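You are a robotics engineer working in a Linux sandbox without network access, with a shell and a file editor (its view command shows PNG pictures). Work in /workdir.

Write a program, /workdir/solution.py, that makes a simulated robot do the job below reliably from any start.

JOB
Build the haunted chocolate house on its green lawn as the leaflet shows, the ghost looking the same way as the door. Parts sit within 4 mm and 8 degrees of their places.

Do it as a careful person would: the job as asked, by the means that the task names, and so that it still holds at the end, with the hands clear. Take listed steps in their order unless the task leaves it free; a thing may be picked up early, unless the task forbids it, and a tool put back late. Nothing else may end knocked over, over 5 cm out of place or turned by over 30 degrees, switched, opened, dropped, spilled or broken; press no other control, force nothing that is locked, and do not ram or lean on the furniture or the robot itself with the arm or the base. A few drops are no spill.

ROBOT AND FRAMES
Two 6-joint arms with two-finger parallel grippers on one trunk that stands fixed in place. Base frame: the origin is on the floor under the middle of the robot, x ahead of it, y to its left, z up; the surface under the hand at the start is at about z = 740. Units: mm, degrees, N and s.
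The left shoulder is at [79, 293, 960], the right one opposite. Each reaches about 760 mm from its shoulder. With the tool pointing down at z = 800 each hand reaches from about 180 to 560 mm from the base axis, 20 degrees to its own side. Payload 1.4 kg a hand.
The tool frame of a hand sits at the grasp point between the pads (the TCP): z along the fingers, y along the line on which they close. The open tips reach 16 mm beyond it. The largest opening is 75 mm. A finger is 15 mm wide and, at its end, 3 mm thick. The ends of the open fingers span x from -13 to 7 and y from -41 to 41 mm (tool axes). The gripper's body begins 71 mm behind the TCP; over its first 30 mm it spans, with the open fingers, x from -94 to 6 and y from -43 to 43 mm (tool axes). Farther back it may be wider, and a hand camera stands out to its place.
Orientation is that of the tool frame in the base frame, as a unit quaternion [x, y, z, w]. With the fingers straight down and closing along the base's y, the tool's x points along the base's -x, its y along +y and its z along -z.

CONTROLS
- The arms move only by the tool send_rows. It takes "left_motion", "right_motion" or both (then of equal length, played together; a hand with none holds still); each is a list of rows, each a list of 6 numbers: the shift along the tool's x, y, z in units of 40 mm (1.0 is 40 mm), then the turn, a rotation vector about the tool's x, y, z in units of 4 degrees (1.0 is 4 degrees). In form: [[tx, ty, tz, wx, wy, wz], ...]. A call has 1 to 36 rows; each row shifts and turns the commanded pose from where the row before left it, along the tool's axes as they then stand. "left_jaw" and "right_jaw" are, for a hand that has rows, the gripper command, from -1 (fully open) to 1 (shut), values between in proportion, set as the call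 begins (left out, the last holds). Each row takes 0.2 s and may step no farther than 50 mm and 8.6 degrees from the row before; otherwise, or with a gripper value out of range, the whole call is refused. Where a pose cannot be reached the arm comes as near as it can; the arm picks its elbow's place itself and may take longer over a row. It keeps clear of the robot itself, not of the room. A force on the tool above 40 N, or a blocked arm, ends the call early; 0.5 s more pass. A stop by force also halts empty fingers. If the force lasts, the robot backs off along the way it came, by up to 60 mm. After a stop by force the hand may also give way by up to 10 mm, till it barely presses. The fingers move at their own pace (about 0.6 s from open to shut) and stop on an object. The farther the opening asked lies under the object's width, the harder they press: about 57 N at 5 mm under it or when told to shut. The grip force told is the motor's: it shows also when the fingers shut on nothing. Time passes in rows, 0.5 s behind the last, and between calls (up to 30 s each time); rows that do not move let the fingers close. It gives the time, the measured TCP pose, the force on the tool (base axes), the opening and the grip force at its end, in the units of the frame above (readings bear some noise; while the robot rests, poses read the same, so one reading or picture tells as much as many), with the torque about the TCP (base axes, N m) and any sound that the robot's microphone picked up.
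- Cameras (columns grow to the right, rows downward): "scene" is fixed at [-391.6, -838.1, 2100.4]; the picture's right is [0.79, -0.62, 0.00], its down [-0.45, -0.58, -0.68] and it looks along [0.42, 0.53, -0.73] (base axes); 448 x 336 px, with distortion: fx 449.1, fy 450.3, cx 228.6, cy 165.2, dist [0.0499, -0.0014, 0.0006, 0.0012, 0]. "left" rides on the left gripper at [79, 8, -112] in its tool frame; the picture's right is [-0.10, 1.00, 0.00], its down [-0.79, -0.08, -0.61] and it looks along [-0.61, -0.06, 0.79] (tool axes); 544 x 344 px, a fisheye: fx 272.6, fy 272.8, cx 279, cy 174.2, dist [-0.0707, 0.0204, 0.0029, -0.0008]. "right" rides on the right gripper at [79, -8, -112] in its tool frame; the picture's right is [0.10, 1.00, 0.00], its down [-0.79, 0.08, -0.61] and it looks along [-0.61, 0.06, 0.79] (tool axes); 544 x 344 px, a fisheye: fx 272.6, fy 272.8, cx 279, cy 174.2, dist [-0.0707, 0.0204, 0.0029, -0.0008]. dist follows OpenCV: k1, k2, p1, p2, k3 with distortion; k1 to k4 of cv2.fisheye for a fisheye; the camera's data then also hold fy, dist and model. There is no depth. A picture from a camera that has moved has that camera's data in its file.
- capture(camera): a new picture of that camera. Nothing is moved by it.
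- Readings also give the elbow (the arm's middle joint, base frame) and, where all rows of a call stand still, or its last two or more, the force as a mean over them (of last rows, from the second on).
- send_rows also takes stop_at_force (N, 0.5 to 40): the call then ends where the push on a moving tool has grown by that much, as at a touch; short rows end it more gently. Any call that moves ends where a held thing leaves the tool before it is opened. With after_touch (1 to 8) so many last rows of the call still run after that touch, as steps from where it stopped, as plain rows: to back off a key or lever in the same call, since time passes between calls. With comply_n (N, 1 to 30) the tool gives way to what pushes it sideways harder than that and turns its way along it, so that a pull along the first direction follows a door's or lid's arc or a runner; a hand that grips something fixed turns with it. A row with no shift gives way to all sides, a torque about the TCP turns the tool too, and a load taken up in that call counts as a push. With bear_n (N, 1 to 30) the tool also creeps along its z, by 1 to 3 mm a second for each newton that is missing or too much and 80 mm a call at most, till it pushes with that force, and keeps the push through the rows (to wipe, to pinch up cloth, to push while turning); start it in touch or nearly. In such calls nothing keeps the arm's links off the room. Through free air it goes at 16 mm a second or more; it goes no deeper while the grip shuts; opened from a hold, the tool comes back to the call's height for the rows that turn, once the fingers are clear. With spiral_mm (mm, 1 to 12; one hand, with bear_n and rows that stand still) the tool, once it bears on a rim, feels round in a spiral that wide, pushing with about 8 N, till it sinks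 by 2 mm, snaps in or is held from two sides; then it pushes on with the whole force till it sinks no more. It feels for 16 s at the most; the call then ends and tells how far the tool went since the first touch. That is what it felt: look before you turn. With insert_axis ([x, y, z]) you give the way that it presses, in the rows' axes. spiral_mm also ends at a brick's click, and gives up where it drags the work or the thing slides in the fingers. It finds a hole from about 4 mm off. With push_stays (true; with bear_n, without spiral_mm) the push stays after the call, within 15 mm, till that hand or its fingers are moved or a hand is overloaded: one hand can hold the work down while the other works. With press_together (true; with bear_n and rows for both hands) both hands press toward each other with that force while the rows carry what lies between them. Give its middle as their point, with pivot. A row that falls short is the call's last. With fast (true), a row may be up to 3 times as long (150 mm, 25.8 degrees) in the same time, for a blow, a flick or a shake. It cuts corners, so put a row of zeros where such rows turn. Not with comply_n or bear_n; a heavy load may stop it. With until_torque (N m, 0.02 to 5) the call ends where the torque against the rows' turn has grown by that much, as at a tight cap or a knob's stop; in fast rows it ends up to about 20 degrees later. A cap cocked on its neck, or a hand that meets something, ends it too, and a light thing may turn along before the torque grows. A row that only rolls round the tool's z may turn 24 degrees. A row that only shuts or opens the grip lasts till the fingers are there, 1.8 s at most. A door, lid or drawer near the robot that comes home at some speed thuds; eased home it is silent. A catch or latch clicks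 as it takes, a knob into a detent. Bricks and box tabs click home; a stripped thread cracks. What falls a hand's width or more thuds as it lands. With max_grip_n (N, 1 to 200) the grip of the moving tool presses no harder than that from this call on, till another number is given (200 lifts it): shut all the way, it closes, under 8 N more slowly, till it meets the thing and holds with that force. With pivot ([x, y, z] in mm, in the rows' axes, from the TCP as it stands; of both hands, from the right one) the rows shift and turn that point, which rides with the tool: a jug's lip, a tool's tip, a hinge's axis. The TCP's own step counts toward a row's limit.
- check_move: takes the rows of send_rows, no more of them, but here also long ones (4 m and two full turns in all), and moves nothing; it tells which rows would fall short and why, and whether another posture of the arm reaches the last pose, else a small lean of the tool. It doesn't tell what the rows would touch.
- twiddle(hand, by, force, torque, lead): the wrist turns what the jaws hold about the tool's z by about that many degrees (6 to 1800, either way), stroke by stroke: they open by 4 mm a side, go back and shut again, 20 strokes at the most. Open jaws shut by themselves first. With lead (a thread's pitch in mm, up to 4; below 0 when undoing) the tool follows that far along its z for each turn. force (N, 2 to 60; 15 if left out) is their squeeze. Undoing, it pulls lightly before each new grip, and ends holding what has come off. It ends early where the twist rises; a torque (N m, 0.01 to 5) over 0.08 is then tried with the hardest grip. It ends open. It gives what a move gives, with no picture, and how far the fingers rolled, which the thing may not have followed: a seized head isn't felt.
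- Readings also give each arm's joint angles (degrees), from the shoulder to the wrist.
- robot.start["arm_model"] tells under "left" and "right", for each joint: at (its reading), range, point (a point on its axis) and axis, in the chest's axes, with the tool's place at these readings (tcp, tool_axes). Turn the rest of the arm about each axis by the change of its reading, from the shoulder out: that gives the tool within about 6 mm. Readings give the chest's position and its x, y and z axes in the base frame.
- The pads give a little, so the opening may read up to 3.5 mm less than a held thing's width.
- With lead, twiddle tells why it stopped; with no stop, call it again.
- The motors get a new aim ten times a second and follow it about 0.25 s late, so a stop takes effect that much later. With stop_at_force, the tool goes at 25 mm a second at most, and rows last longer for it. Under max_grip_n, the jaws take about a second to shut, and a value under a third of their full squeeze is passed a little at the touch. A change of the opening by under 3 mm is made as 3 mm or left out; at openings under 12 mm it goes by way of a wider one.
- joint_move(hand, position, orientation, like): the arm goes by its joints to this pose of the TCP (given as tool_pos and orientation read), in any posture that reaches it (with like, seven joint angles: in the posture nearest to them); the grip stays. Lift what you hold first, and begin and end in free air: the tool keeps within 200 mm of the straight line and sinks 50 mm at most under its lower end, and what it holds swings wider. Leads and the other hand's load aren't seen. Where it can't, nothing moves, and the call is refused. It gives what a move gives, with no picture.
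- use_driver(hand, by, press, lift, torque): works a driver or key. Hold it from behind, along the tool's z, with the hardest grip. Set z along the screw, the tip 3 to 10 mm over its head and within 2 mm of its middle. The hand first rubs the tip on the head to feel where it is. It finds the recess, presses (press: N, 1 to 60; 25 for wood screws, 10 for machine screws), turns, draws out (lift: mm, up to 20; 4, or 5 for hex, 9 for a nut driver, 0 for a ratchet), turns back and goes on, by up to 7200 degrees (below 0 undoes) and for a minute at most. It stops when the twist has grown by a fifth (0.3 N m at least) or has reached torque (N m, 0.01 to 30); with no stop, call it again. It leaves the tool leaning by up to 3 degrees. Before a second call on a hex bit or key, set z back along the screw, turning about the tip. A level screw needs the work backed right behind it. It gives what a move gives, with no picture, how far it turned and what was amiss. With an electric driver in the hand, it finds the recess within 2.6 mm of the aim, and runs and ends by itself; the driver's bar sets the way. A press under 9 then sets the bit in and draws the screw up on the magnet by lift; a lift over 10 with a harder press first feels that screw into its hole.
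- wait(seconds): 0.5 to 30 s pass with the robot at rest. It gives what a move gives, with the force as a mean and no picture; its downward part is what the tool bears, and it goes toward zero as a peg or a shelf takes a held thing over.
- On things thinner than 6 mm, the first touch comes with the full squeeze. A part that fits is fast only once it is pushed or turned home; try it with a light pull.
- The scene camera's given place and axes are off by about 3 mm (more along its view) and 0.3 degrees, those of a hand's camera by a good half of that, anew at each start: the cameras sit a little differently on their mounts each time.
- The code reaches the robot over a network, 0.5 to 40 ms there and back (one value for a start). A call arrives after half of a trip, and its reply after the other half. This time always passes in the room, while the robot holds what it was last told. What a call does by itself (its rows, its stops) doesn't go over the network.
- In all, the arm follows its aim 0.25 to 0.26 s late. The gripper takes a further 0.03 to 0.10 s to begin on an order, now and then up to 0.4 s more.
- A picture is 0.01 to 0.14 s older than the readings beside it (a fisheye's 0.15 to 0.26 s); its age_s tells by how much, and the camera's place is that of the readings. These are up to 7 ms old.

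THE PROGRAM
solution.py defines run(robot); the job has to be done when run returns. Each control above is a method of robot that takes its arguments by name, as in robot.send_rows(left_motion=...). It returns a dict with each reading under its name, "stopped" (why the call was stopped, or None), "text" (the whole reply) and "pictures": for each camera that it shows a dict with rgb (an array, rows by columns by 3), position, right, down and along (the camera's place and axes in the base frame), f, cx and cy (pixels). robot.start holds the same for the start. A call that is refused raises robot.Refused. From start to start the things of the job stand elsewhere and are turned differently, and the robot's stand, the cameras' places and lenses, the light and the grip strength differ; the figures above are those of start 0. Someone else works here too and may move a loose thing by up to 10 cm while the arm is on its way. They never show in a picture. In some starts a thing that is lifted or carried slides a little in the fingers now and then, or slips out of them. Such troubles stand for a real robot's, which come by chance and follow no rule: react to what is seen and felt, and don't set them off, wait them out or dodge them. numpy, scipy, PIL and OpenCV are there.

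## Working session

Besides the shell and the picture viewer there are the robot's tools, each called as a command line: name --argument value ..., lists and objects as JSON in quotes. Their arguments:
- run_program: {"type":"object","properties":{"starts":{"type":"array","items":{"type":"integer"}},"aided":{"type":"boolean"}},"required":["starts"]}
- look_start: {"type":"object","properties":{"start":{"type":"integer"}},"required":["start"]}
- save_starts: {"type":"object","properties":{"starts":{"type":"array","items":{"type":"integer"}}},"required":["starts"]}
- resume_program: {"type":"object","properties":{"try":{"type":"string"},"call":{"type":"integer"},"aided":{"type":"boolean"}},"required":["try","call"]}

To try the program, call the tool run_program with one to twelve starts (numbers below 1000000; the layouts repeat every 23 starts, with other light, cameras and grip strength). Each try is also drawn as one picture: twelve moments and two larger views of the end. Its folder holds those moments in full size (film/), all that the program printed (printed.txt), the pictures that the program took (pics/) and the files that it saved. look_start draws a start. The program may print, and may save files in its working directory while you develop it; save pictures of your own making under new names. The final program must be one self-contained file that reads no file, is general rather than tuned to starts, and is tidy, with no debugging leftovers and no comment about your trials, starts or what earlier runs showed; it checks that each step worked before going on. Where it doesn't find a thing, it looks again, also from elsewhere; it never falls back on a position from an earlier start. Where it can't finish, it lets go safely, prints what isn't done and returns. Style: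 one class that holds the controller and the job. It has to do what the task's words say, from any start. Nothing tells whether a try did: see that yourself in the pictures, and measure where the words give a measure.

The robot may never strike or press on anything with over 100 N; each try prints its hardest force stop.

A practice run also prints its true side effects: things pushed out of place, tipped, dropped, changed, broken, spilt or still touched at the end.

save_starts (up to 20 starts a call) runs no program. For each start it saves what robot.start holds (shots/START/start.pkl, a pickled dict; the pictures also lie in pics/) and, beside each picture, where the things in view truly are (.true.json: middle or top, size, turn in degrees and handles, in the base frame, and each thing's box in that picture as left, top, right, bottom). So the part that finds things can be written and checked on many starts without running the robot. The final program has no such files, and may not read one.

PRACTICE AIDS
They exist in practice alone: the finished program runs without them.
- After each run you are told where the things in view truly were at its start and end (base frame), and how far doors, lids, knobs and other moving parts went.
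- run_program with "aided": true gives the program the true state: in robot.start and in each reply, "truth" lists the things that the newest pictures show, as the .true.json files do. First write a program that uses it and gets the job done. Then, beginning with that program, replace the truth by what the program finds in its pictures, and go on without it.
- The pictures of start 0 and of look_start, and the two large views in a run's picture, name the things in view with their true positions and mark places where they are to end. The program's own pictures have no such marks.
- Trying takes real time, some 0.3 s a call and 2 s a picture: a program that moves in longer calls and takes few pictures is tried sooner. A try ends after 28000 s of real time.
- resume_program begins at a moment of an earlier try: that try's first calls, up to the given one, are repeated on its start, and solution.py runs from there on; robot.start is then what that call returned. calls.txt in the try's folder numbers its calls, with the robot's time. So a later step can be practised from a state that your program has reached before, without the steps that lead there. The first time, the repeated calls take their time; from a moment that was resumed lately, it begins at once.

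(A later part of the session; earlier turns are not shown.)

View /workdir/v/m.png

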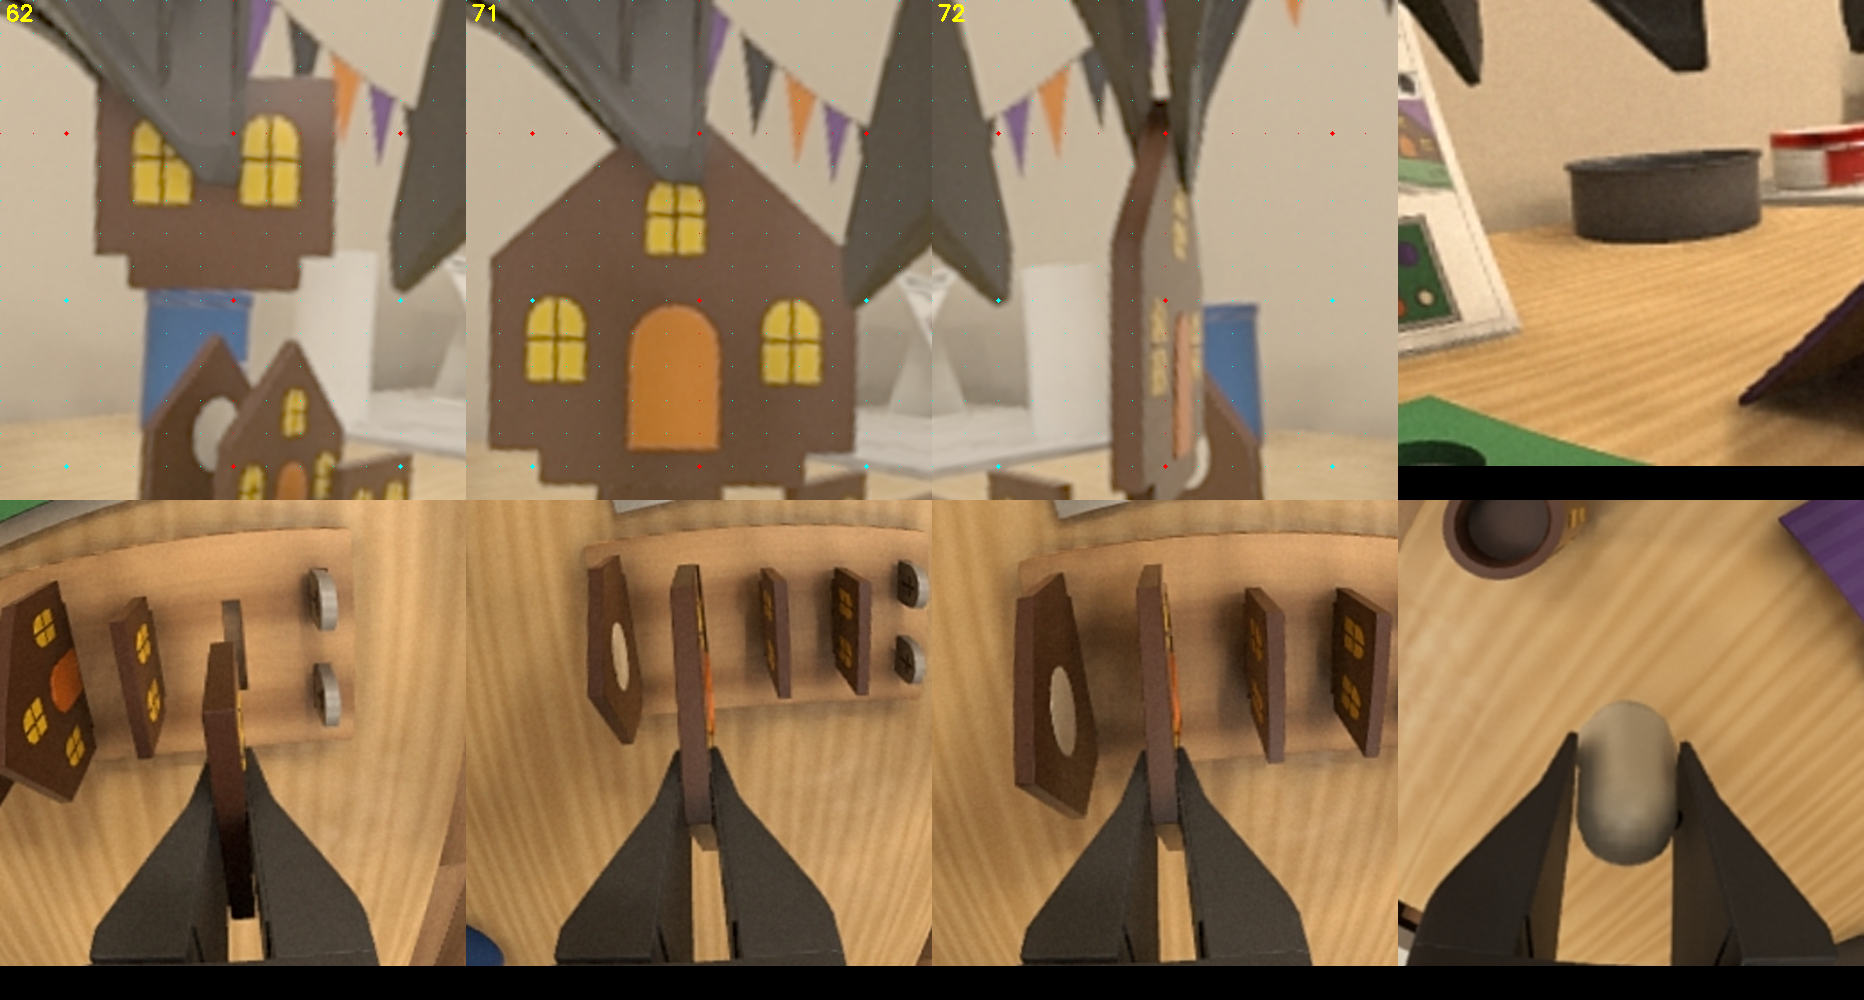

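```bash
cd /workdir
cat > t6.py <<'E'
import pickle,numpy as np,cv2
from cam import *
from scipy.ndimage import gaussian_filter1d
np.set_printoptions(precision=1,suppress=True,linewidth=200)
for h in ('left','right'):
  for s in range(12):
    d=pickle.load(open(f'shots/{s}/start.pkl','rb'));p=d['pictures'][h]
    T=pose(Rot.from_quat(d[h+'_orientation']).as_matrix(),d[h+'_tool_pos']);C=inv(T)@campose(p)
    im=p['rgb'].astype(float).mean(2)
    pr=im[200:206].mean(0);g=gaussian_filter1d(pr,1,order=1)
    a=190+g[190:240].argmax();b=325+g[325:375].argmin()
    print(h,s,C[:3,3],p['f'],p['cx'],p['cy'],a,b,(a+b)/2,'pred',proj(p,np.array([[8,-37.5,-15],[8,37.5,-15]]),C)[:,0].mean().round(1))
E
python3 t6.py
cat > reach.py <<'E'
from kin import *
from truth import truth
import itertools
def okq(h,T,m=2):
    q=ik(h,T); return q is not None and (q>LO+m).all() and (q<HI-m).all() and q[2]>22
slots={'side wall':[(-76,22,90),(26,22,90)],'moon gable':[(-25,63,0)],'door gable':[(-25,-19,0)],'tombstone':[(-96,-60,0),(-54,-60,0)],'purple roof':[(-25,22,0)],'round tower':[(80,32,0)],'purple spire':[(80,32,0)],'chocolate ghost':[(88,-48,0)],'chocolate pumpkin':[(28,-56,0)]}
gz={'side wall':48,'moon gable':98,'door gable':98,'tombstone':30,'purple roof':80,'round tower':100,'purple spire':15,'chocolate ghost':30,'chocolate pumpkin':25}
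for s in range(23):
    T=truth(s);lw=[t for t in T if t['name']=='chocolate lawn'][0];Tl=pose(rz(lw['yaw']),lw['centre'][:2]+[740]);out=''
    for n in slots:
      for t in [t for t in T if t['name']==n][:1]:
        A=pose(rz(t['yaw']),t['centre'][:2]+[t['foot_top_z'][0]])
        res=[]
        for x,y,a in slots[n]:
            z={'purple roof':70,'purple spire':115}.get(n,6)
            syms=[0] if n in('door gable','chocolate ghost','moon gable') else [0,180] if n in('side wall','tombstone','purple roof') else range(0,360,15)
            ys=[0,180] if 'gable' in n or n=='side wall' else [0,90,180,270] if n in('tombstone','purple roof') else range(0,360,15)
            best={}
            pk=set();pl=set()
            for h in SIDE:
                for lean in sorted(range(-60,61,5),key=abs):
                    Gs=[pose(rz(y_)@ry(lean)@DOWN,[0,0,gz[n]]) for y_ in ys]
                    up=pose(np.eye(3),[0,0,25])
                    P=[okq(h,A@G) and okq(h,up@A@G) for G in Gs]
                    B=Tl@pose(rz(a),[x,y,z]);Q=[okq(h,B@G) and okq(h,up@B@G) for G in Gs]
                    if any(P): pk.add(h[0])
                    if any(Q): pl.add(h[0])
                    if (any(P) and any(Q)) if len(syms)>2 else any(P[i] and Q[(i+(len(ys)//2 if sy else 0))%len(ys)] for i in range(len(ys)) for sy in syms):
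                        best[h]=lean;break
            res.append(min(((abs(v),k[0]+str(v)) for k,v in best.items()))[1] if best else '['+''.join(sorted(pk))+'>'+''.join(sorted(pl))+']')
        out+=f'{n.split()[-1 if "gable" not in n else 0][:4]} '+'%-8s'%','.join(res)+' '
    print('%2d'%s,out)
E
python3 reach.py
```

```text
left 0 [  79.7    9.7 -113.2] 272.6 279.0 174.2 216 352 284.0 pred 274.7
left 1 [  77.4    6.9 -113.1] 272.6 279.0 174.2 224 349 286.5 pred 279.8
left 2 [  77.6    6.  -112.6] 272.6 279.0 174.2 216 352 284.0 pred 282.0
left 3 [  77.6    7.9 -112.9] 272.6 279.0 174.2 220 353 286.5 pred 277.9
left 4 [  79.5    9.8 -113.1] 272.6 279.0 174.2 215 350 282.5 pred 274.7
left 5 [  77.6    6.8 -112.6] 272.6 279.0 174.2 215 350 282.5 pred 280.0
left 6 [  77.4    9.4 -113.2] 272.6 279.0 174.2 218 355 286.5 pred 275.1
left 7 [  80.3    9.  -113.1] 272.6 279.0 174.2 217 343 280.0 pred 276.6
left 8 [  79.6    6.3 -113.1] 272.6 279.0 174.2 218 354 286.0 pred 281.5
left 9 [  80.3    6.6 -113.1] 272.6 279.0 174.2 218 353 285.5 pred 281.3
left 10 [  77.7    9.  -113.2] 272.6 279.0 174.2 213 347 280.0 pred 275.4
left 11 [  81.     7.4 -113.2] 272.6 279.0 174.2 215 349 282.0 pred 279.9
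right 0 [  78.4   -7.5 -112.6] 272.6 279.0 174.2 205 340 272.5 pred 279.0
right 1 [  78.8   -7.7 -112.4] 272.6 279.0 174.2 202 335 268.5 pred 279.3
right 2 [  79.6   -7.7 -112.5] 272.6 279.0 174.2 201 340 270.5 pred 279.2
right 3 [  79.    -7.8 -112.5] 272.6 279.0 174.2 203 341 272.0 pred 279.3
right 4 [  78.7   -7.6 -112.6] 272.6 279.0 174.2 202 339 270.5 pred 278.9
right 5 [  79.    -8.1 -112.5] 272.6 279.0 174.2 203 339 271.0 pred 279.7
right 6 [  78.9   -8.4 -112.2] 272.6 279.0 174.2 205 340 272.5 pred 280.1
right 7 [  78.7   -7.6 -112.5] 272.6 279.0 174.2 202 341 271.5 pred 278.5
right 8 [  79.1   -8.1 -112.5] 272.6 279.0 174.2 204 339 271.5 pred 279.2
right 9 [  79.2   -7.5 -112.6] 272.6 279.0 174.2 204 342 273.0 pred 278.7
right 10 [  78.5   -7.8 -112.2] 272.6 279.0 174.2 216 341 278.5 pred 279.2
right 11 [  79.1   -7.4 -112.4] 272.6 279.0 174.2 206 343 274.5 pred 278.6
 0 wall l0,l0    moon l0       door l0       tomb l0,l0    roof r-35     towe r0       spir r0       ghos l0       pump r10      
 1 wall l0,[l>r] moon [>l]     door [>lr]    tomb l0,l0    roof r-30     towe r-40     spir r-40     ghos r-25     pump r0       
 2 wall l0,l0    moon [>l]     door l0       tomb l0,l0    roof l-45     towe l-25     spir l5       ghos l0       pump l0       
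 3 wall l0,l0    moon l0       door l0       tomb l0,l0    roof l-55     towe r0       spir l-30     ghos r0       pump r0       
 4 wall l0,l0    moon l0       door l0       tomb l0,l0    roof r-20     towe l0       spir l0       ghos l0       pump l0       
 5 wall l-20,l-20 moon [l>l]    door [l>lr]   tomb l0,l0    roof l-40     towe l25      spir l25      ghos l-50     pump l10      
 6 wall l-5,l-5  moon [l>r]    door l0       tomb l0,l0    roof r-55     towe r25      spir l0       ghos l0       pump l0       
 7 wall [l>],l0  moon l-20     door l-10     tomb l-20,l0  roof [lr>l]   towe l-30     spir r-40     ghos l0       pump l-55     
 8 wall l0,l0    moon [>l]     door l0       tomb l0,l0    roof l-25     towe l-45     spir l10      ghos [lr>lr]  pump r-30     
 9 wall l0,l0    moon l0       door l0       tomb l0,l0    roof r-35     towe r0       spir r0       ghos l0       pump r0       
10 wall l0,l0    moon l-5      door l0       tomb l0,l0    roof r-15     towe r0       spir r0       ghos r0       pump r0       
11 wall l-15,l0  moon [>lr]    door l25      tomb l-40,l25 roof r-45     towe r-50     spir l-30     ghos [lr>l]   pump l0       
12 wall l0,l0    moon l-15     door l-5      tomb l0,l0    roof l-35     towe r-50     spir l-20     ghos l0       pump l0       
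13 wall [l>],l-10 moon l-55     door l-35     tomb l-30,l-20 roof l-60     towe r-50     spir l0       ghos l-35     pump l0       
14 wall l-5,l0   moon [>lr]    door l-10     tomb l-30,l-20 roof r25      towe r-40     spir l0       ghos l0       pump l-25     
15 wall l0,l0    moon l0       door l0       tomb l0,l0    roof l-35     towe l0       spir r-30     ghos l0       pump l0       
16 wall l25,l-5  moon l-45     door l-25     tomb l5,l0    roof r-40     towe r0       spir r0       ghos l-50     pump r15      
17 wall [l>],l0  moon [>lr]    door l-25     tomb l-35,l-25 roof [r>lr]   towe r20      spir l0       ghos l35      pump l0       
18 wall l0,l0    moon [l>lr]   door l0       tomb l0,l0    roof r-35     towe r0       spir r0       ghos l0       pump l0       
19 wall l0,l-5   moon l5       door l0       tomb l0,l0    roof r-30     towe r0       spir r5       ghos r0       pump l0       
20 wall l0,l0    moon l0       door l0       tomb l0,l0    roof r-25     towe r-35     spir l5       ghos l10      pump l0       
21 wall l0,l0    moon [>l]     door [l>lr]   tomb l0,l0    roof l-55     towe [r>l]    spir l-30     ghos l-30     pump r-45     
22 wall l-10,l0  moon l0       door l-10     tomb l-30,l-20 roof r15      towe r20      spir l0       ghos l0       pump l0       
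```

```bash
cd /workdir
sed '/^def run/,$d' e3.py > e4.py; cat >> e4.py <<'E'
def run(robot):
    b=Base(robot)
    def jaw(h,gap,**kw):
        b.last=robot.send_rows(**{h+'_motion':[[0]*6]*5,h+'_jaw':1-gap/37.5},**kw)
        print('gap',b.last[h+'_finger_gap'],b.last[h+'_grip_force'])
    def tr(n): return [t for t in b.log[-1]['truth'] if t['name']==n][0]
    b.goj('left',pose(rz(30)@DOWN,[280,420,1000]))
    b.shot('scene')
    for z in (880,850,850):
        t=tr('purple roof');c=t['centre'];R=rz(t['yaw']-180)@DOWN
        b.goj('right',rd('right',pose(R,[c[0],c[1],z])));b.last=robot.wait(seconds=2);b.shot('right')
    b.go('right',rd('right',pose(R,[c[0],c[1],820])));jaw('right',0,max_grip_n=25);b.shot('right')
    b.go('right',rd('right',pose(R,[c[0],c[1],900])));b.shot('right')
    S=np.array([450,-110,980.])
    b.goj('right',pose(rz(26)@rx(40)@ry(-20)@DOWN,S))
    b.goj('left',viewer('left',S+[0,30,-60],250));b.shot('left')
    b.goj('right',pose(rz(26)@rx(40)@ry(-20)@rz(90)@DOWN,S));b.shot('left')
    b.goj('right',pose(rz(26)@rx(0)@ry(-10)@rz(20)@DOWN,S-[0,0,20]));b.shot('left')
    b.goj('right',pose(rz(26)@rx(0)@ry(-10)@rz(-70)@DOWN,S-[0,0,20]));b.shot('left')
    b.goj('left',pose(rz(30)@DOWN,[280,420,1000]))
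    b.goj('right',rd('right',pose(R,[c[0],c[1],900])))
    b.go('right',rd('right',pose(R,[c[0],c[1],821])),step=10);jaw('right',75)
    b.go('right',rd('right',pose(R,[c[0],c[1],900])))
    b.goj('right',pose(rz(-30)@DOWN,[280,-420,1000]))
    print('stiffness')
    jaw('left',0,max_grip_n=20)
    R=rz(0)@DOWN
    b.goj('left',rd('left',pose(R,[440,80,800])))
    for z in (770,766,763,760,757,752,747,770):
        b.go('left',rd('left',pose(R,[440,80,z])),step=3);b.shot('left')
    print('lawn drag')
    c=(pose(rz(-84),[455,56,0])@[80,32,0,1])[:3]
    b.go('left',rd('left',pose(R,[440,80,800])))
    R=ry(-10)@DOWN
    b.goj('left',rd('left',pose(R,[c[0],c[1],800])))
    b.go('left',rd('left',pose(R,[c[0],c[1],762])),step=10)
    for d in (10,15,20,25,30):
        b.go('left',rd('left',pose(R,[c[0]-d,c[1],762])),step=5);b.shot('left');print(tr('chocolate lawn'))
    b.go('left',rd('left',pose(R,[c[0]-20,c[1],900])))
    print('block drag')
    jaw('left',24);R=rz(91)@DOWN
    b.goj('left',rd('left',pose(R,[397,287,900])))
    b.go('left',rd('left',pose(R,[397,287,790])),step=15);jaw('left',0,max_grip_n=30)
    for d in (5,10,20,30):
        b.go('left',rd('left',pose(R,[397-d,287,790])),step=5);b.shot('left');print(tr('slotted block'))
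    jaw('left',24)
    b.go('left',rd('left',pose(R,[372,287,900])))
    b.goj('left',rd('left',pose(rz(91)@ry(0)@DOWN,[500,289,910])));b.shot('left')
    t=tr('moon gable');c=t['centre'];R=rz(t['yaw']+180)@DOWN
    b.goj('left',rd('left',pose(R,[c[0],c[1],900])))
    b.go('left',rd('left',pose(R,[c[0],c[1],845])),step=15);jaw('left',0,max_grip_n=30);b.shot('left')
    b.go('left',rd('left',pose(R,[c[0],c[1],890])),step=10)
    S=np.array([420,110,930.]);V=viewer('right',S+[0,0,-50],240)
    b.go('left',rd('left',pose(R,[c[0],c[1]-150,890])))
    b.goj('left',pose(rz(-26-20)@DOWN,S));b.goj('right',V);b.shot('right')
    b.goj('left',pose(rz(-26+115)@DOWN,S));b.shot('right')
    b.save()
E
./mk.sh e4.py; sed -i 's/    def capture(s,camera): return s.start/    def capture(s,camera): return s.start\n    def wait(s,seconds): return dict(s.d)/' fake.py; python3 fake.py 19 | grep -A1 -E "BAD|Error" | head -30
```

```text
Traceback (most recent call last):
  File "/workdir/fake.py", line 19, in <module>
    import solution; solution.run(Fake(int(sys.argv[1])))
                     ~~~~~~~~~~~~^^^^^^^^^^^^^^^^^^^^^^^^
  File "/workdir/solution.py", line 144, in run
    b.goj('left',rd('left',pose(R,[c[0],c[1],800])))
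                 ~~^^^^^^^^^^^^^^^^^^^^^^^^^^^^^^^^
  File "/workdir/solution.py", line 104, in rd
    return fk(h,ik(h,T)-OFF[h][0])
                ~~~~~~~^~~~~~~~~~
TypeError: unsupported operand type(s) for -: 'NoneType' and 'float'
```

```bash
cd /workdir; sed -i 's/R=ry(-10)@DOWN/R=rz(-35)@ry(-25)@DOWN/; s/c\[0\]-d,c\[1\],762/c[0]-d,c[1],759/; s/c\[0\],c\[1\],762/c[0],c[1],759/' e4.py; ./mk.sh e4.py; python3 fake.py 19 2>&1| grep -A1 -E "BAD|Error" | head -30
```

```text
(no output)
```

run_program --starts '[19]' --aided true

```text
start 19: the program ran to its end; ended at 120 s after 90 calls; force stops 0; side effects: hh back is still touched; picture: runs/008_start19/film.png
truly, at the start (base frame, mm): chocolate lawn middle [455.0, 56.0, 748.0], turned -84.0 degrees; moon gable middle [541.0, 289.0, 807.0], turned -89.0 degrees; door gable middle [493.0, 288.0, 807.0], turned -89.0 degrees; purple roof middle [494.0, -213.0, 786.0], turned 163.0 degrees; side wall middle [445.0, 288.0, 780.0], turned -89.0 degrees; side wall middle [397.0, 287.0, 780.0], turned -89.0 degrees; round tower middle [311.0, -317.0, 799.0], turned 119.0 degrees; purple spire middle [276.0, -82.0, 772.0], turned -31.0 degrees; tombstone middle [348.0, 315.0, 770.0], turned -89.0 degrees; tombstone middle [349.0, 259.0, 770.0], turned -89.0 degrees; chocolate ghost middle [383.0, -358.0, 769.0], turned 94.0 degrees; chocolate pumpkin middle [292.0, 45.0, 763.0], turned -41.0 degrees; slotted block middle [445.0, 288.0, 749.0], turned -89.0 degrees
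truly, at the end (base frame, mm): chocolate lawn middle [455.0, 56.0, 748.0], turned -84.0 degrees; moon gable middle [418.0, 121.0, 890.0], turned -90.0 degrees; door gable middle [489.0, 289.0, 807.0], turned -89.0 degrees; purple roof middle [496.0, -213.0, 786.0], turned 162.0 degrees; side wall middle [440.0, 288.0, 780.0], turned -89.0 degrees; side wall middle [387.0, 288.0, 780.0], turned -89.0 degrees; purple spire middle [276.0, -82.0, 772.0], turned -31.0 degrees; tombstone middle [344.0, 315.0, 770.0], turned -89.0 degrees; tombstone middle [345.0, 259.0, 770.0], turned -89.0 degrees; chocolate pumpkin middle [292.0, 45.0, 763.0], turned -41.0 degrees; slotted block middle [440.0, 288.0, 749.0], turned -89.0 degrees; leaflet middle [750.0, 28.0, 873.0], turned -93.0 degrees
al q [ -5.  27. 118.  32.  90.  84.]
left t 87.9 goal [399.6 286.3 789.2] err [ 0.7 -1.   1.3] [-0.  -0.2 -0.3] F [0.6, 0.4, 0.9] None []
gap 7.2 39.3
goal q [ -5.  26. 120.  31.  90.  84.]
left t 91.0 goal [394.5 286.4 789.2] err [ 2.8 -0.6  0.9] [-0.  -0.5  0. ] F [0.7, 0.3, 2.3] None []
{'name': 'slotted block', 'centre': [447.0, 288.0, 749.0], 'size': [130.0, 230.0, 18.0], 'yaw': -89.0, 'tilt': 0, 'foot_top_z': [740.0, 758.0]}
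goal q [ -5.  25. 121.  31.  90.  84.]
left t 92.0 goal [389.5 286.5 789.1] err [ 6.  -0.7  1.1] [-0.1 -1.1  0.1] F [1.4, -0.5, 1.7] None []
{'name': 'slotted block', 'centre': [447.0, 288.0, 749.0], 'size': [130.0, 230.0, 18.0], 'yaw': -89.0, 'tilt': 0, 'foot_top_z': [740.0, 758.0]}
goal q [ -5.  23. 124.  30.  90.  84.]
left t 93.2 goal [379.4 286.7 788.9] err [13.5 -0.3  1.7] [ 0.1 -3.1  0.3] F [3.2, -0.6, 0.6] None []
{'name': 'slotted block', 'centre': [447.0, 288.0, 749.0], 'size': [130.0, 230.0, 18.0], 'yaw': -89.0, 'tilt': 0, 'foot_top_z': [740.0, 758.0]}
goal q [ -5.  22. 126.  29.  90.  84.]
left t 94.4 goal [369.3 286.9 788.8] err [16.8  0.8  1.9] [ 0.1 -3.9  0.5] F [3.5, 0.0, 2.1] None []
{'name': 'slotted block', 'centre': [441.0, 288.0, 749.0], 'size': [130.0, 230.0, 18.0], 'yaw': -89.0, 'tilt': 0, 'foot_top_z': [740.0, 758.0]}
gap 24.3 0.9
goal q [ -5.  10. 113.  54.  90.  84.]
left t 97.5 goal [374.1 286.8 897.6] err [-0.9 -1.  -1.8] [-0.3 -0.1  0.1] F [0.1, -0.1, -0.9] None []
left t 99.2 q [-4. 37. 71. 68. 90. 85.] dq [ 0.  -0.2  0.3 -0.6 -0.2 -0. ] err [ 1.2 -0.7  0.5] F [-1.7, -1.1, -0.1] None
left t 100.4 q [-3. 48. 55. 74. 90. 86.] dq [ 0.2 -0.4  0.2 -0.4 -0.2  0.1] err [ 1.4 -1.8  1.7] F [-1.3, 0.3, -0.6] None
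goal q [-3. 49. 65. 62. 90. 86.]
left t 101.8 goal [540.2 286.4 846. ] err [ 0.2 -1.7  1. ] [-0.3 -0.2  0. ] F [0.6, -0.9, 0.0] None []
gap 7.4 38.1
goal q [-3. 48. 57. 72. 90. 86.]
left t 105.5 goal [540.1 286.4 890.9] err [-0.6 -0.4 -1.2] [-0.3  0.2  0.1] F [0.3, 0.6, -2.0] None []
goal q [ 15.  52.  50.  75.  90. 104.]
left t 107.0 goal [537.5 133.2 891.9] err [-0.1  1.9  0.5] [ 0.3 -0.1 -0.1] F [-1.9, 0.1, -2.3] None []
left t 111.2 q [ 30.  42.  58.  80.  90. -16.] dq [-0.1 -0.2  0.7 -0.5 -0.1  0.1] err [ 0.2  0.1 -1.3] F [1.0, 0.3, -1.3] None
right t 115.4 q [ 49.   8. 140. -34.  90.  -0.] dq [-0.1  0.3 -0.1  0.1 -0.2 -0.1] err [ 0.8 -0.3 -1.2] F [-0.9, 0.3, -0.3] None
left t 119.6 q [ 22.  27.  83.  70.  90. 111.] dq [-0.  -0.1  0.1  0.   0.  -0.2] err [-0.4  0.8  0. ] F [1.2, -0.2, -1.0] None
```

```bash
cd /workdir; sed -n '/stiffness/,/block drag/p' runs/008_start19/printed.txt | grep -v "^goal q" | cut -c1-130; python3 - <<'E'
import pickle,cv2,numpy as np
from montage import mont
L=pickle.load(open('runs/008_start19/log.pkl','rb'))
print(len(L))
def im(i,flip=True):
    a=L[i]['pic']['rgb'][:,:,::-1]
    a=(255*((a[::-1,::-1] if flip else a)/255.)**.6).astype(np.uint8)
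    a=cv2.resize(a[90:344,130:410] if flip else a[:254,130:410],None,fx=1.6,fy=1.6,interpolation=cv2.INTER_CUBIC)
    cv2.putText(a,str(i),(5,20),0,0.7,(0,255,255),2);return a
cv2.imwrite('v/m.png',mont([im(i) for i in (6,7,8,9,-2,-1)]+[im(i,False) for i in (5,26)],4))
E
```

```text
stiffness
gap 0.0 0.0
left t 58.8 q [29. 53. 68. 55. 90. 27.] dq [ 0.  -0.3  0.1 -0.1 -0.1  0.3] err [ 0.1 -1.   1.6] F [-1.2, 0.6, 0.3] None
left t 61.4 goal [443.4  70.  769.5] err [-0.3  0.6  3.4] [-0.3 -0.1  0.3] F [2.2, -0.9, 6.7] None []
left t 62.4 goal [443.4  70.  765.5] err [-0.9 -0.2  6.1] [-0.3  0.1  0.2] F [-0.4, 1.1, 9.6] None []
left t 63.1 goal [443.5  70.  762.6] err [-1.   0.2  8.5] [-0.3  0.1  0.2] F [0.6, -0.2, 12.6] None []
left t 63.9 goal [443.5  70.  759.6] err [-1.3 -0.3 11.1] [-0.4  0.3  0.2] F [1.5, 0.3, 16.4] None []
left t 64.7 goal [443.5  70.  756.6] err [-1.7 -0.5 13.3] [-0.4  0.5  0.2] F [1.2, 0.9, 20.4] None []
left t 65.7 goal [443.5  70.  751.6] err [-2.7  0.  16.5] [-0.6  0.8  0.1] F [1.1, 0.7, 25.0] None []
left t 66.7 goal [443.6  69.9 746.7] err [-4.6  0.5 19.1] [-0.6  1.3  0.1] F [0.9, 0.9, 30.8] None []
left t 68.9 goal [443.4  70.  769.5] err [-1.1 -1.   3.4] [-0.9  0.5 -0. ] F [0.6, -1.1, 5.2] None []
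lawn drag
left t 69.7 goal [443.2  70.1 799.3] err [-0.6  0.1 -1.7] [-0.4  0.2 -0. ] F [0.7, -0.2, -0.3] None []
left t 71.6 q [38. 54. 67. 31. 91.  1.] dq [ 0.1 -0.4  0.4  0.2  0.1  0.3] err [-1.7  0.3  2.1] F [-0.8, 1.0, 0.3] None
left t 73.2 goal [496.2 -35.  766.1] err [ 0.  -0.3  4.9] [0.1 0.  0.2] F [-1.4, 1.7, 7.6] None []
left t 74.3 goal [486.  -34.8 766. ] err [ 7.3 -2.5  5.9] [-0.7 -1.8  0. ] F [0.7, -0.1, 5.4] None []
{'name': 'chocolate lawn', 'centre': [455.0, 56.0, 748.0], 'size': [280.0, 200.0, 16.0], 'yaw': -84.0, 'tilt': 0, 'foot_top_z': [7
left t 75.3 goal [480.9 -34.7 765.9] err [11.  -3.1  6.5] [-0.9 -2.7  0.3] F [2.1, -1.5, 3.1] None []
{'name': 'chocolate lawn', 'centre': [455.0, 56.0, 748.0], 'size': [280.0, 200.0, 16.0], 'yaw': -84.0, 'tilt': 0, 'foot_top_z': [7
left t 76.3 goal [475.8 -34.6 765.9] err [11.4 -3.5  6.6] [-0.9 -3.   0.3] F [1.1, 0.2, 2.4] None []
{'name': 'chocolate lawn', 'centre': [455.0, 56.0, 748.0], 'size': [280.0, 200.0, 16.0], 'yaw': -84.0, 'tilt': 0, 'foot_top_z': [7
left t 77.3 goal [470.7 -34.5 765.8] err [12.  -4.4  7.2] [-0.9 -3.2  0.4] F [2.8, -1.6, 3.0] None []
{'name': 'chocolate lawn', 'centre': [455.0, 56.0, 748.0], 'size': [280.0, 200.0, 16.0], 'yaw': -84.0, 'tilt': 0, 'foot_top_z': [7
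left t 78.3 goal [465.6 -34.4 765.8] err [12.9 -4.7  6.5] [-0.9 -3.1  0.3] F [1.5, 0.4, 2.1] None []
{'name': 'chocolate lawn', 'centre': [455.0, 56.0, 748.0], 'size': [280.0, 200.0, 16.0], 'yaw': -84.0, 'tilt': 0, 'foot_top_z': [7
left t 79.9 goal [475.3 -34.3 906.2] err [ 1.1 -1.1  0.9] [ 0.  -0.4  0.2] F [0.4, -0.3, 0.6] None []
block drag
31
```

View /workdir/v/m.png

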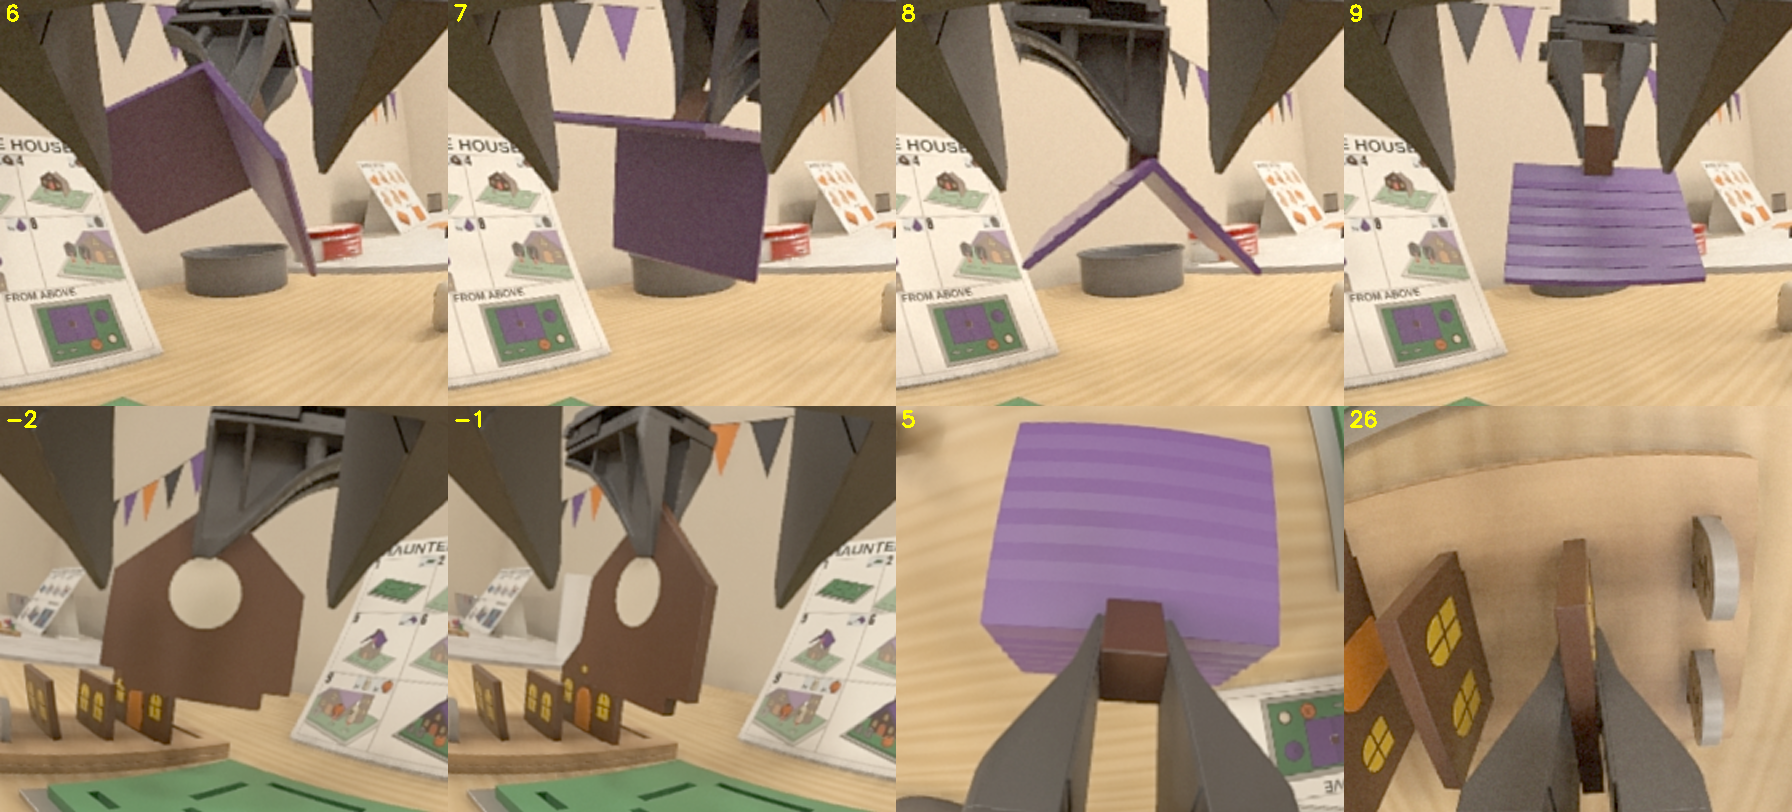

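```bash
cd /workdir
cat > e5.py <<'E'
def run(robot):
    b=Base(robot);h='left';out=[]
    b.goj('right',pose(rz(-30)@DOWN,[280,-420,1000]))
    T=pose(rz(20)@DOWN,[460,120,890]);b.goj(h,T);q=ik(h,T)
    def step(q1,pad=0):
        T1=fk(h,q1);rows=b.rows(b.cmd[h],T1)+[[0]*6]*pad
        b.last=robot.send_rows(left_motion=rows);b.cmd[h]=T1
        out.append((q1,ik(h,b.meas(h)),np.delete(b.last[h+'_joint angles'],2),T1,b.meas(h),b.last['t']))
    step(q)
    for d in [1]*8+[-1]*14+[1]*8:
        q=q+.12*d*np.array([1,1,-1,1,1,1]);step(q)
    rng=np.random.default_rng(0)
    for i in range(24):
        q=q+rng.normal(0,.5,6);step(q)
        if i%4==0: step(q,2)
    pickle.dump(out,open('fr.pkl','wb'))
E
./mk.sh e5.py
```

```text
(no output)
```

run_program --starts '[3,9,10]' --aided true

```text
start 3: the program ran to its end; ended at 53 s after 63 calls; force stops 0; side effects: none; picture: runs/009_start3/film.png
truly, at the start (base frame, mm): chocolate lawn middle [436.0, 110.0, 748.0], turned -103.0 degrees; moon gable middle [566.0, 374.0, 807.0], turned -97.0 degrees; door gable middle [519.0, 380.0, 807.0], turned -97.0 degrees; purple roof middle [646.0, -33.0, 786.0], turned -87.0 degrees; side wall middle [471.0, 386.0, 780.0], turned -97.0 degrees; side wall middle [424.0, 393.0, 780.0], turned -97.0 degrees; round tower middle [351.0, -203.0, 799.0], turned -11.0 degrees; purple spire middle [638.0, 110.0, 772.0], turned 101.0 degrees; tombstone middle [380.0, 427.0, 770.0], turned -97.0 degrees; tombstone middle [372.0, 371.0, 770.0], turned -97.0 degrees; chocolate ghost middle [450.0, -334.0, 769.0], turned 75.0 degrees; chocolate pumpkin middle [543.0, -275.0, 763.0], turned -124.0 degrees; slotted block middle [471.0, 386.0, 749.0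], turned -97.0 degrees
truly, at the end (base frame, mm): chocolate lawn middle [436.0, 110.0, 748.0], turned -103.0 degrees; moon gable middle [566.0, 374.0, 807.0], turned -97.0 degrees; door gable middle [519.0, 380.0, 807.0], turned -97.0 degrees; purple roof middle [646.0, -33.0, 786.0], turned -87.0 degrees; side wall middle [471.0, 386.0, 780.0], turned -97.0 degrees; side wall middle [424.0, 393.0, 780.0], turned -97.0 degrees; round tower middle [351.0, -203.0, 799.0], turned -11.0 degrees; purple spire middle [638.0, 110.0, 772.0], turned 101.0 degrees; tombstone middle [380.0, 427.0, 770.0], turned -97.0 degrees; tombstone middle [372.0, 371.0, 770.0], turned -97.0 degrees; chocolate ghost middle [450.0, -334.0, 769.0], turned 75.0 degrees; chocolate pumpkin middle [543.0, -275.0, 763.0], turned -124.0 degrees; slotted block middle [471.0, 386.0, 749.0], turned -97.0 degrees; leaflet middle [871.0, 170.0, 873.0], turned -82.0 degrees
right t 3.0 q [-29.   5.  95.  80.  90.   1.] dq [-0.1 -0.1  0.2 -0.2  0.   0. ] err [-0.4 -0.4 -0.6] F [-1.0, -0.2, -1.5] None
left t 6.9 q [20. 49. 56. 76. 90. 40.] dq [ 0.1  0.2 -0.2 -0.2 -0.3 -0.3] err [ 0.8 -1.8 -0.4] F [0.7, -1.0, 0.4] None

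start 9: the program ran to its end; ended at 51 s after 63 calls; force stops 0; side effects: none; picture: runs/009_start9/film.png
truly, at the start (base frame, mm): chocolate lawn middle [418.0, 98.0, 748.0], turned -93.0 degrees; moon gable middle [536.0, 359.0, 807.0], turned -83.0 degrees; door gable middle [488.0, 354.0, 807.0], turned -83.0 degrees; purple roof middle [472.0, -254.0, 786.0], turned 14.0 degrees; side wall middle [440.0, 348.0, 780.0], turned -83.0 degrees; side wall middle [392.0, 343.0, 780.0], turned -83.0 degrees; round tower middle [342.0, -177.0, 799.0], turned -23.0 degrees; purple spire middle [453.0, -91.0, 772.0], turned 166.0 degrees; tombstone middle [342.0, 365.0, 770.0], turned -83.0 degrees; tombstone middle [348.0, 309.0, 770.0], turned -83.0 degrees; chocolate ghost middle [267.0, -49.0, 769.0], turned 135.0 degrees; chocolate pumpkin middle [535.0, -89.0, 763.0], turned 116.0 degrees; slotted block middle [440.0, 348.0, 749.0], turned -83.0 degrees
truly, at the end (base frame, mm): chocolate lawn middle [418.0, 98.0, 748.0], turned -93.0 degrees; moon gable middle [536.0, 359.0, 807.0], turned -83.0 degrees; door gable middle [488.0, 354.0, 807.0], turned -83.0 degrees; purple roof middle [472.0, -254.0, 786.0], turned 14.0 degrees; side wall middle [440.0, 348.0, 780.0], turned -83.0 degrees; side wall middle [392.0, 343.0, 780.0], turned -83.0 degrees; round tower middle [342.0, -177.0, 799.0], turned -23.0 degrees; purple spire middle [453.0, -91.0, 772.0], turned 166.0 degrees; tombstone middle [342.0, 365.0, 770.0], turned -83.0 degrees; tombstone middle [348.0, 309.0, 770.0], turned -83.0 degrees; chocolate ghost middle [267.0, -49.0, 769.0], turned 135.0 degrees; chocolate pumpkin middle [535.0, -89.0, 763.0], turned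 116.0 degrees; slotted block middle [440.0, 348.0, 749.0], turned -83.0 degrees; leaflet middle [726.0, 104.0, 873.0], turned -95.0 degrees
right t 2.5 q [-29.   5.  95.  80.  90.   1.] dq [ 0.  -0.1  0.2 -0.3  0.3 -0.1] err [ 0.2 -0.9 -0.6] F [0.1, -0.4, 0.4] None
left t 4.5 q [20. 49. 56. 76. 90. 40.] dq [ 0.2  0.2 -0.6  0.6  0.1 -0.1] err [-0.6 -0.9  1.3] F [-1.8, 1.0, 0.6] None

start 10: the program ran to its end; ended at 51 s after 63 calls; force stops 0; side effects: none; picture: runs/009_start10/film.png
truly, at the start (base frame, mm): chocolate lawn middle [404.0, 48.0, 748.0], turned -163.0 degrees; moon gable middle [432.0, 382.0, 807.0], turned -64.0 degrees; door gable middle [389.0, 361.0, 807.0], turned -64.0 degrees; purple roof middle [525.0, -323.0, 786.0], turned 49.0 degrees; side wall middle [346.0, 340.0, 780.0], turned -64.0 degrees; side wall middle [303.0, 319.0, 780.0], turned -64.0 degrees; round tower middle [302.0, -203.0, 799.0], turned 64.0 degrees; purple spire middle [252.0, -362.0, 772.0], turned -151.0 degrees; tombstone middle [247.0, 323.0, 770.0], turned -64.0 degrees; tombstone middle [272.0, 273.0, 770.0], turned -64.0 degrees; chocolate ghost middle [398.0, -160.0, 769.0], turned 141.0 degrees; chocolate pumpkin middle [342.0, -373.0, 763.0], turned 132.0 degrees; slotted block middle [346.0, 340.0, 749.0], turned -64.0 degrees
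truly, at the end (base frame, mm): chocolate lawn middle [404.0, 48.0, 748.0], turned -163.0 degrees; moon gable middle [432.0, 382.0, 807.0], turned -64.0 degrees; door gable middle [389.0, 361.0, 807.0], turned -64.0 degrees; purple roof middle [525.0, -323.0, 786.0], turned 49.0 degrees; side wall middle [346.0, 340.0, 780.0], turned -64.0 degrees; side wall middle [303.0, 319.0, 780.0], turned -64.0 degrees; round tower middle [302.0, -203.0, 799.0], turned 64.0 degrees; purple spire middle [252.0, -362.0, 772.0], turned -151.0 degrees; tombstone middle [247.0, 323.0, 770.0], turned -64.0 degrees; tombstone middle [272.0, 273.0, 770.0], turned -64.0 degrees; chocolate ghost middle [398.0, -160.0, 769.0], turned 141.0 degrees; chocolate pumpkin middle [342.0, -373.0, 763.0], turned 132.0 degrees; slotted block middle [346.0, 340.0, 749.0], turned -64.0 degrees; leaflet middle [758.0, 105.0, 873.0], turned -89.0 degrees
right t 2.4 q [-29.   5.  95.  80.  90.   1.] dq [ 0.1  0.  -0.   0.   0.1  0.1] err [0.4 0.5 0.2] F [1.4, -0.5, 0.4] None
left t 4.1 q [20. 49. 56. 76. 90. 40.] dq [-0.2 -0.4  0.3 -0.1  0.  -0.2] err [0.1 1.1 1.4] F [1.2, -0.8, 0.0] None
```

```bash
cd /workdir; ls -d runs/*; stat -c '%y %n' runs/*/fr.pkl; cat > t7.py <<'E'
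import pickle,glob,numpy as np
np.set_printoptions(precision=2,suppress=True,linewidth=200,floatmode='fixed')
f=sorted(glob.glob('runs/*/fr.pkl'))
o=pickle.load(open(f[0],'rb'))
q0=o[0][0]
for k,(q,m,j,T,M,t) in enumerate(o[:46]):
    print(k,'cmd',q-q0,'lag',m-q,'tcp',M[:3,3]-T[:3,3])
E
python3 t7.py
```

```text
runs/002_start1
runs/004_start2
runs/005_start2
runs/006_start19
runs/007_start19
runs/008_start19
runs/009_start10
runs/009_start3
runs/009_start9
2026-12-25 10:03:34.072040293 +0000 runs/009_start10/fr.pkl
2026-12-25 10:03:34.432084383 +0000 runs/009_start3/fr.pkl
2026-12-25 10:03:32.584449597 +0000 runs/009_start9/fr.pkl
0 cmd [0.00 0.00 0.00 0.00 0.00 0.00] lag [-0.12 -0.35  0.42 -0.23 -0.04 -0.20] tcp [-0.10  1.00  0.80]
1 cmd [ 0.12  0.12 -0.12  0.12  0.12  0.12] lag [-0.10  0.18 -0.69  0.55 -0.08 -0.17] tcp [0.56 0.45 1.71]
2 cmd [ 0.24  0.24 -0.24  0.24  0.24  0.24] lag [-0.11 -0.14 -0.01  0.07 -0.20 -0.30] tcp [0.01 0.50 1.21]
3 cmd [ 0.36  0.36 -0.36  0.36  0.36  0.36] lag [-0.23 -0.29  0.19 -0.10 -0.32 -0.42] tcp [0.27 1.04 1.52]
4 cmd [ 0.48  0.48 -0.48  0.48  0.48  0.48] lag [-0.23 -0.19  0.20 -0.01 -0.36 -0.42] tcp [-0.27  1.09  0.82]
5 cmd [ 0.60  0.60 -0.60  0.60  0.60  0.60] lag [-0.14 -0.28  0.42 -0.12 -0.03  0.01] tcp [-0.41  1.23  0.43]
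6 cmd [ 0.72  0.72 -0.72  0.72  0.72  0.72] lag [-0.13 -0.24  0.33 -0.14 -0.05 -0.09] tcp [-0.15  0.97  0.43]
7 cmd [ 0.84  0.84 -0.84  0.84  0.84  0.84] lag [-0.15 -0.05  0.08 -0.04 -0.14 -0.11] tcp [0.21 0.81 0.13]
8 cmd [ 0.96  0.96 -0.96  0.96  0.96  0.96] lag [-0.28  0.05 -0.20  0.12 -0.32 -0.24] tcp [0.77 1.15 0.64]
9 cmd [ 0.84  0.84 -0.84  0.84  0.84  0.84] lag [-0.23  0.59 -1.15  0.81 -0.16 -0.18] tcp [1.21 1.01 0.63]
10 cmd [ 0.72  0.72 -0.72  0.72  0.72  0.72] lag [-0.13  0.43 -0.59  0.52 -0.03 -0.09] tcp [ 0.15  0.97 -0.57]
11 cmd [ 0.60  0.60 -0.60  0.60  0.60  0.60] lag [-0.15  0.04  0.10 -0.04 -0.09  0.02] tcp [ 0.09  0.93 -0.67]
12 cmd [ 0.48  0.48 -0.48  0.48  0.48  0.48] lag [-0.03  0.03  0.20  0.00  0.03  0.14] tcp [-0.67  0.49 -0.98]
13 cmd [ 0.36  0.36 -0.36  0.36  0.36  0.36] lag [ 0.05  0.20 -0.55  0.44  0.17  0.23] tcp [ 0.27 -0.16  0.82]
14 cmd [ 0.24  0.24 -0.24  0.24  0.24  0.24] lag [ 0.02 -0.32  0.53 -0.32  0.21  0.30] tcp [-0.29  0.40  0.01]
15 cmd [ 0.12  0.12 -0.12  0.12  0.12  0.12] lag [ 0.14 -0.04  0.21  0.00  0.37  0.42] tcp [-0.74  0.05 -0.69]
16 cmd [0.00 0.00 0.00 0.00 0.00 0.00] lag [ 0.15  0.09 -0.33  0.28  0.51  0.43] tcp [0.30 0.00 0.50]
17 cmd [-0.12 -0.12  0.12 -0.12 -0.12 -0.12] lag [-0.04 -0.08  0.33 -0.19  0.02  0.36] tcp [-0.25  0.25 -0.81]
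18 cmd [-0.24 -0.24  0.24 -0.24 -0.24 -0.24] lag [-0.04  0.10 -0.04  0.01  0.20  0.35] tcp [ 0.39  0.60 -0.71]
19 cmd [-0.36 -0.36  0.36 -0.36 -0.36 -0.36] lag [ 0.03  0.22 -0.41  0.24  0.28  0.43] tcp [ 0.74  0.05 -0.02]
20 cmd [-0.48 -0.48  0.48 -0.48 -0.48 -0.48] lag [ 0.05  0.33 -0.71  0.45  0.46  0.45] tcp [1.09 0.29 0.37]
21 cmd [-0.60 -0.60  0.60 -0.60 -0.60 -0.60] lag [-0.11  0.17 -0.15  0.13  0.06 -0.07] tcp [ 0.24  1.04 -0.64]
22 cmd [-0.72 -0.72  0.72 -0.72 -0.72 -0.72] lag [ 0.02  0.33 -0.41  0.35  0.18  0.06] tcp [-0.00  0.38 -0.75]
23 cmd [-0.60 -0.60  0.60 -0.60 -0.60 -0.60] lag [-0.04  0.06  0.09  0.01  0.06 -0.01] tcp [-0.26  0.64 -0.84]
24 cmd [-0.48 -0.48  0.48 -0.48 -0.48 -0.48] lag [-0.12 -0.24  0.46 -0.34 -0.10 -0.08] tcp [-0.01  0.69 -0.13]
25 cmd [-0.36 -0.36  0.36 -0.36 -0.36 -0.36] lag [-0.22 -0.18  0.34 -0.24 -0.18 -0.18] tcp [ 0.24  1.25 -0.02]
26 cmd [-0.24 -0.24  0.24 -0.24 -0.24 -0.24] lag [-0.07  0.32 -0.81  0.55 -0.06 -0.15] tcp [0.79 0.20 1.09]
27 cmd [-0.12 -0.12  0.12 -0.12 -0.12 -0.12] lag [-0.18 -0.02  0.15  0.07 -0.19 -0.26] tcp [-0.55  1.25 -0.31]
28 cmd [0.00 0.00 0.00 0.00 0.00 0.00] lag [-0.05 -0.05  0.23 -0.08 -0.06 -0.24] tcp [-0.50  0.60 -0.50]
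29 cmd [ 0.12  0.12 -0.12  0.12  0.12  0.12] lag [-0.16 -0.19  0.38 -0.21 -0.18 -0.35] tcp [-0.24  1.05 -0.09]
30 cmd [ 0.24  0.24 -0.24  0.24  0.24  0.24] lag [-0.17 -0.50  1.03 -0.58 -0.36 -0.37] tcp [-1.19  1.00 -0.49]
31 cmd [ 0.30  0.17  0.08  0.29 -0.03  0.42] lag [-0.07 -0.28  0.44 -0.19 -0.01 -0.02] tcp [-0.46  0.76  0.28]
32 cmd [ 0.30  0.17  0.08  0.29 -0.03  0.42] lag [-0.07 -0.30  0.52 -0.25 -0.01 -0.15] tcp [-0.56  0.86  0.08]
33 cmd [ 0.95  0.65 -0.27 -0.34 -0.34  0.44] lag [-0.13 -0.28  0.54 -0.16  0.12 -0.03] tcp [-0.65  1.73 -0.18]
34 cmd [-0.21  0.54 -0.89 -0.71 -0.61  0.28] lag [-0.07  0.24 -0.64  0.60  0.05  0.06] tcp [0.17 0.63 0.97]
35 cmd [-0.00  1.06 -0.96 -0.02 -0.94  0.46] lag [-0.04 -0.20  0.20 -0.13  0.18 -0.11] tcp [0.27 0.88 0.51]
36 cmd [ 0.45  1.11 -1.33 -0.48 -1.17  0.57] lag [-0.01 -0.21  0.18 -0.05  0.31  0.16] tcp [0.12 0.87 0.65]
37 cmd [ 0.45  1.11 -1.33 -0.48 -1.17  0.57] lag [-0.02 -0.06 -0.02  0.10  0.25  0.15] tcp [0.12 0.77 0.45]
38 cmd [-0.05  1.00 -1.41 -0.21 -1.07  0.75] lag [ 0.14 -0.12  0.31 -0.26  0.14  0.07] tcp [-0.37 -0.59 -0.52]
39 cmd [-0.38  0.94 -1.02  0.53 -1.70  1.50] lag [-0.02 -0.13  0.21 -0.04  0.06 -0.01] tcp [-0.39  0.53  0.11]
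40 cmd [ 0.29  1.33 -0.89  0.38 -0.97  2.48] lag [-0.02 -0.43  0.52 -0.27  0.03  0.04] tcp [-0.35  0.41  0.99]
41 cmd [ 1.19  1.99 -0.71 -0.23 -0.97  2.81] lag [-0.03 -0.25  0.23 -0.09  0.10  0.02] tcp [-0.05  0.52  0.86]
42 cmd [ 1.19  1.99 -0.71 -0.23 -0.97  2.81] lag [-0.01 -0.26  0.25 -0.10  0.10 -0.08] tcp [-0.15  0.52  0.86]
43 cmd [ 0.55  2.18 -0.49  0.12 -1.56  2.48] lag [ 0.13 -0.12  0.17 -0.11  0.05  0.32] tcp [-0.41 -0.95  0.13]
44 cmd [ 0.33  1.60  0.38 -0.13 -1.40  2.35] lag [ 0.02  0.08  0.22 -0.13 -0.13  0.12] tcp [-0.67 -0.37 -1.44]
45 cmd [ 1.12  2.26  0.69 -1.23 -1.37  2.69] lag [-0.19  0.26 -0.58  0.61 -0.17 -0.11] tcp [0.08 1.05 0.82]
```

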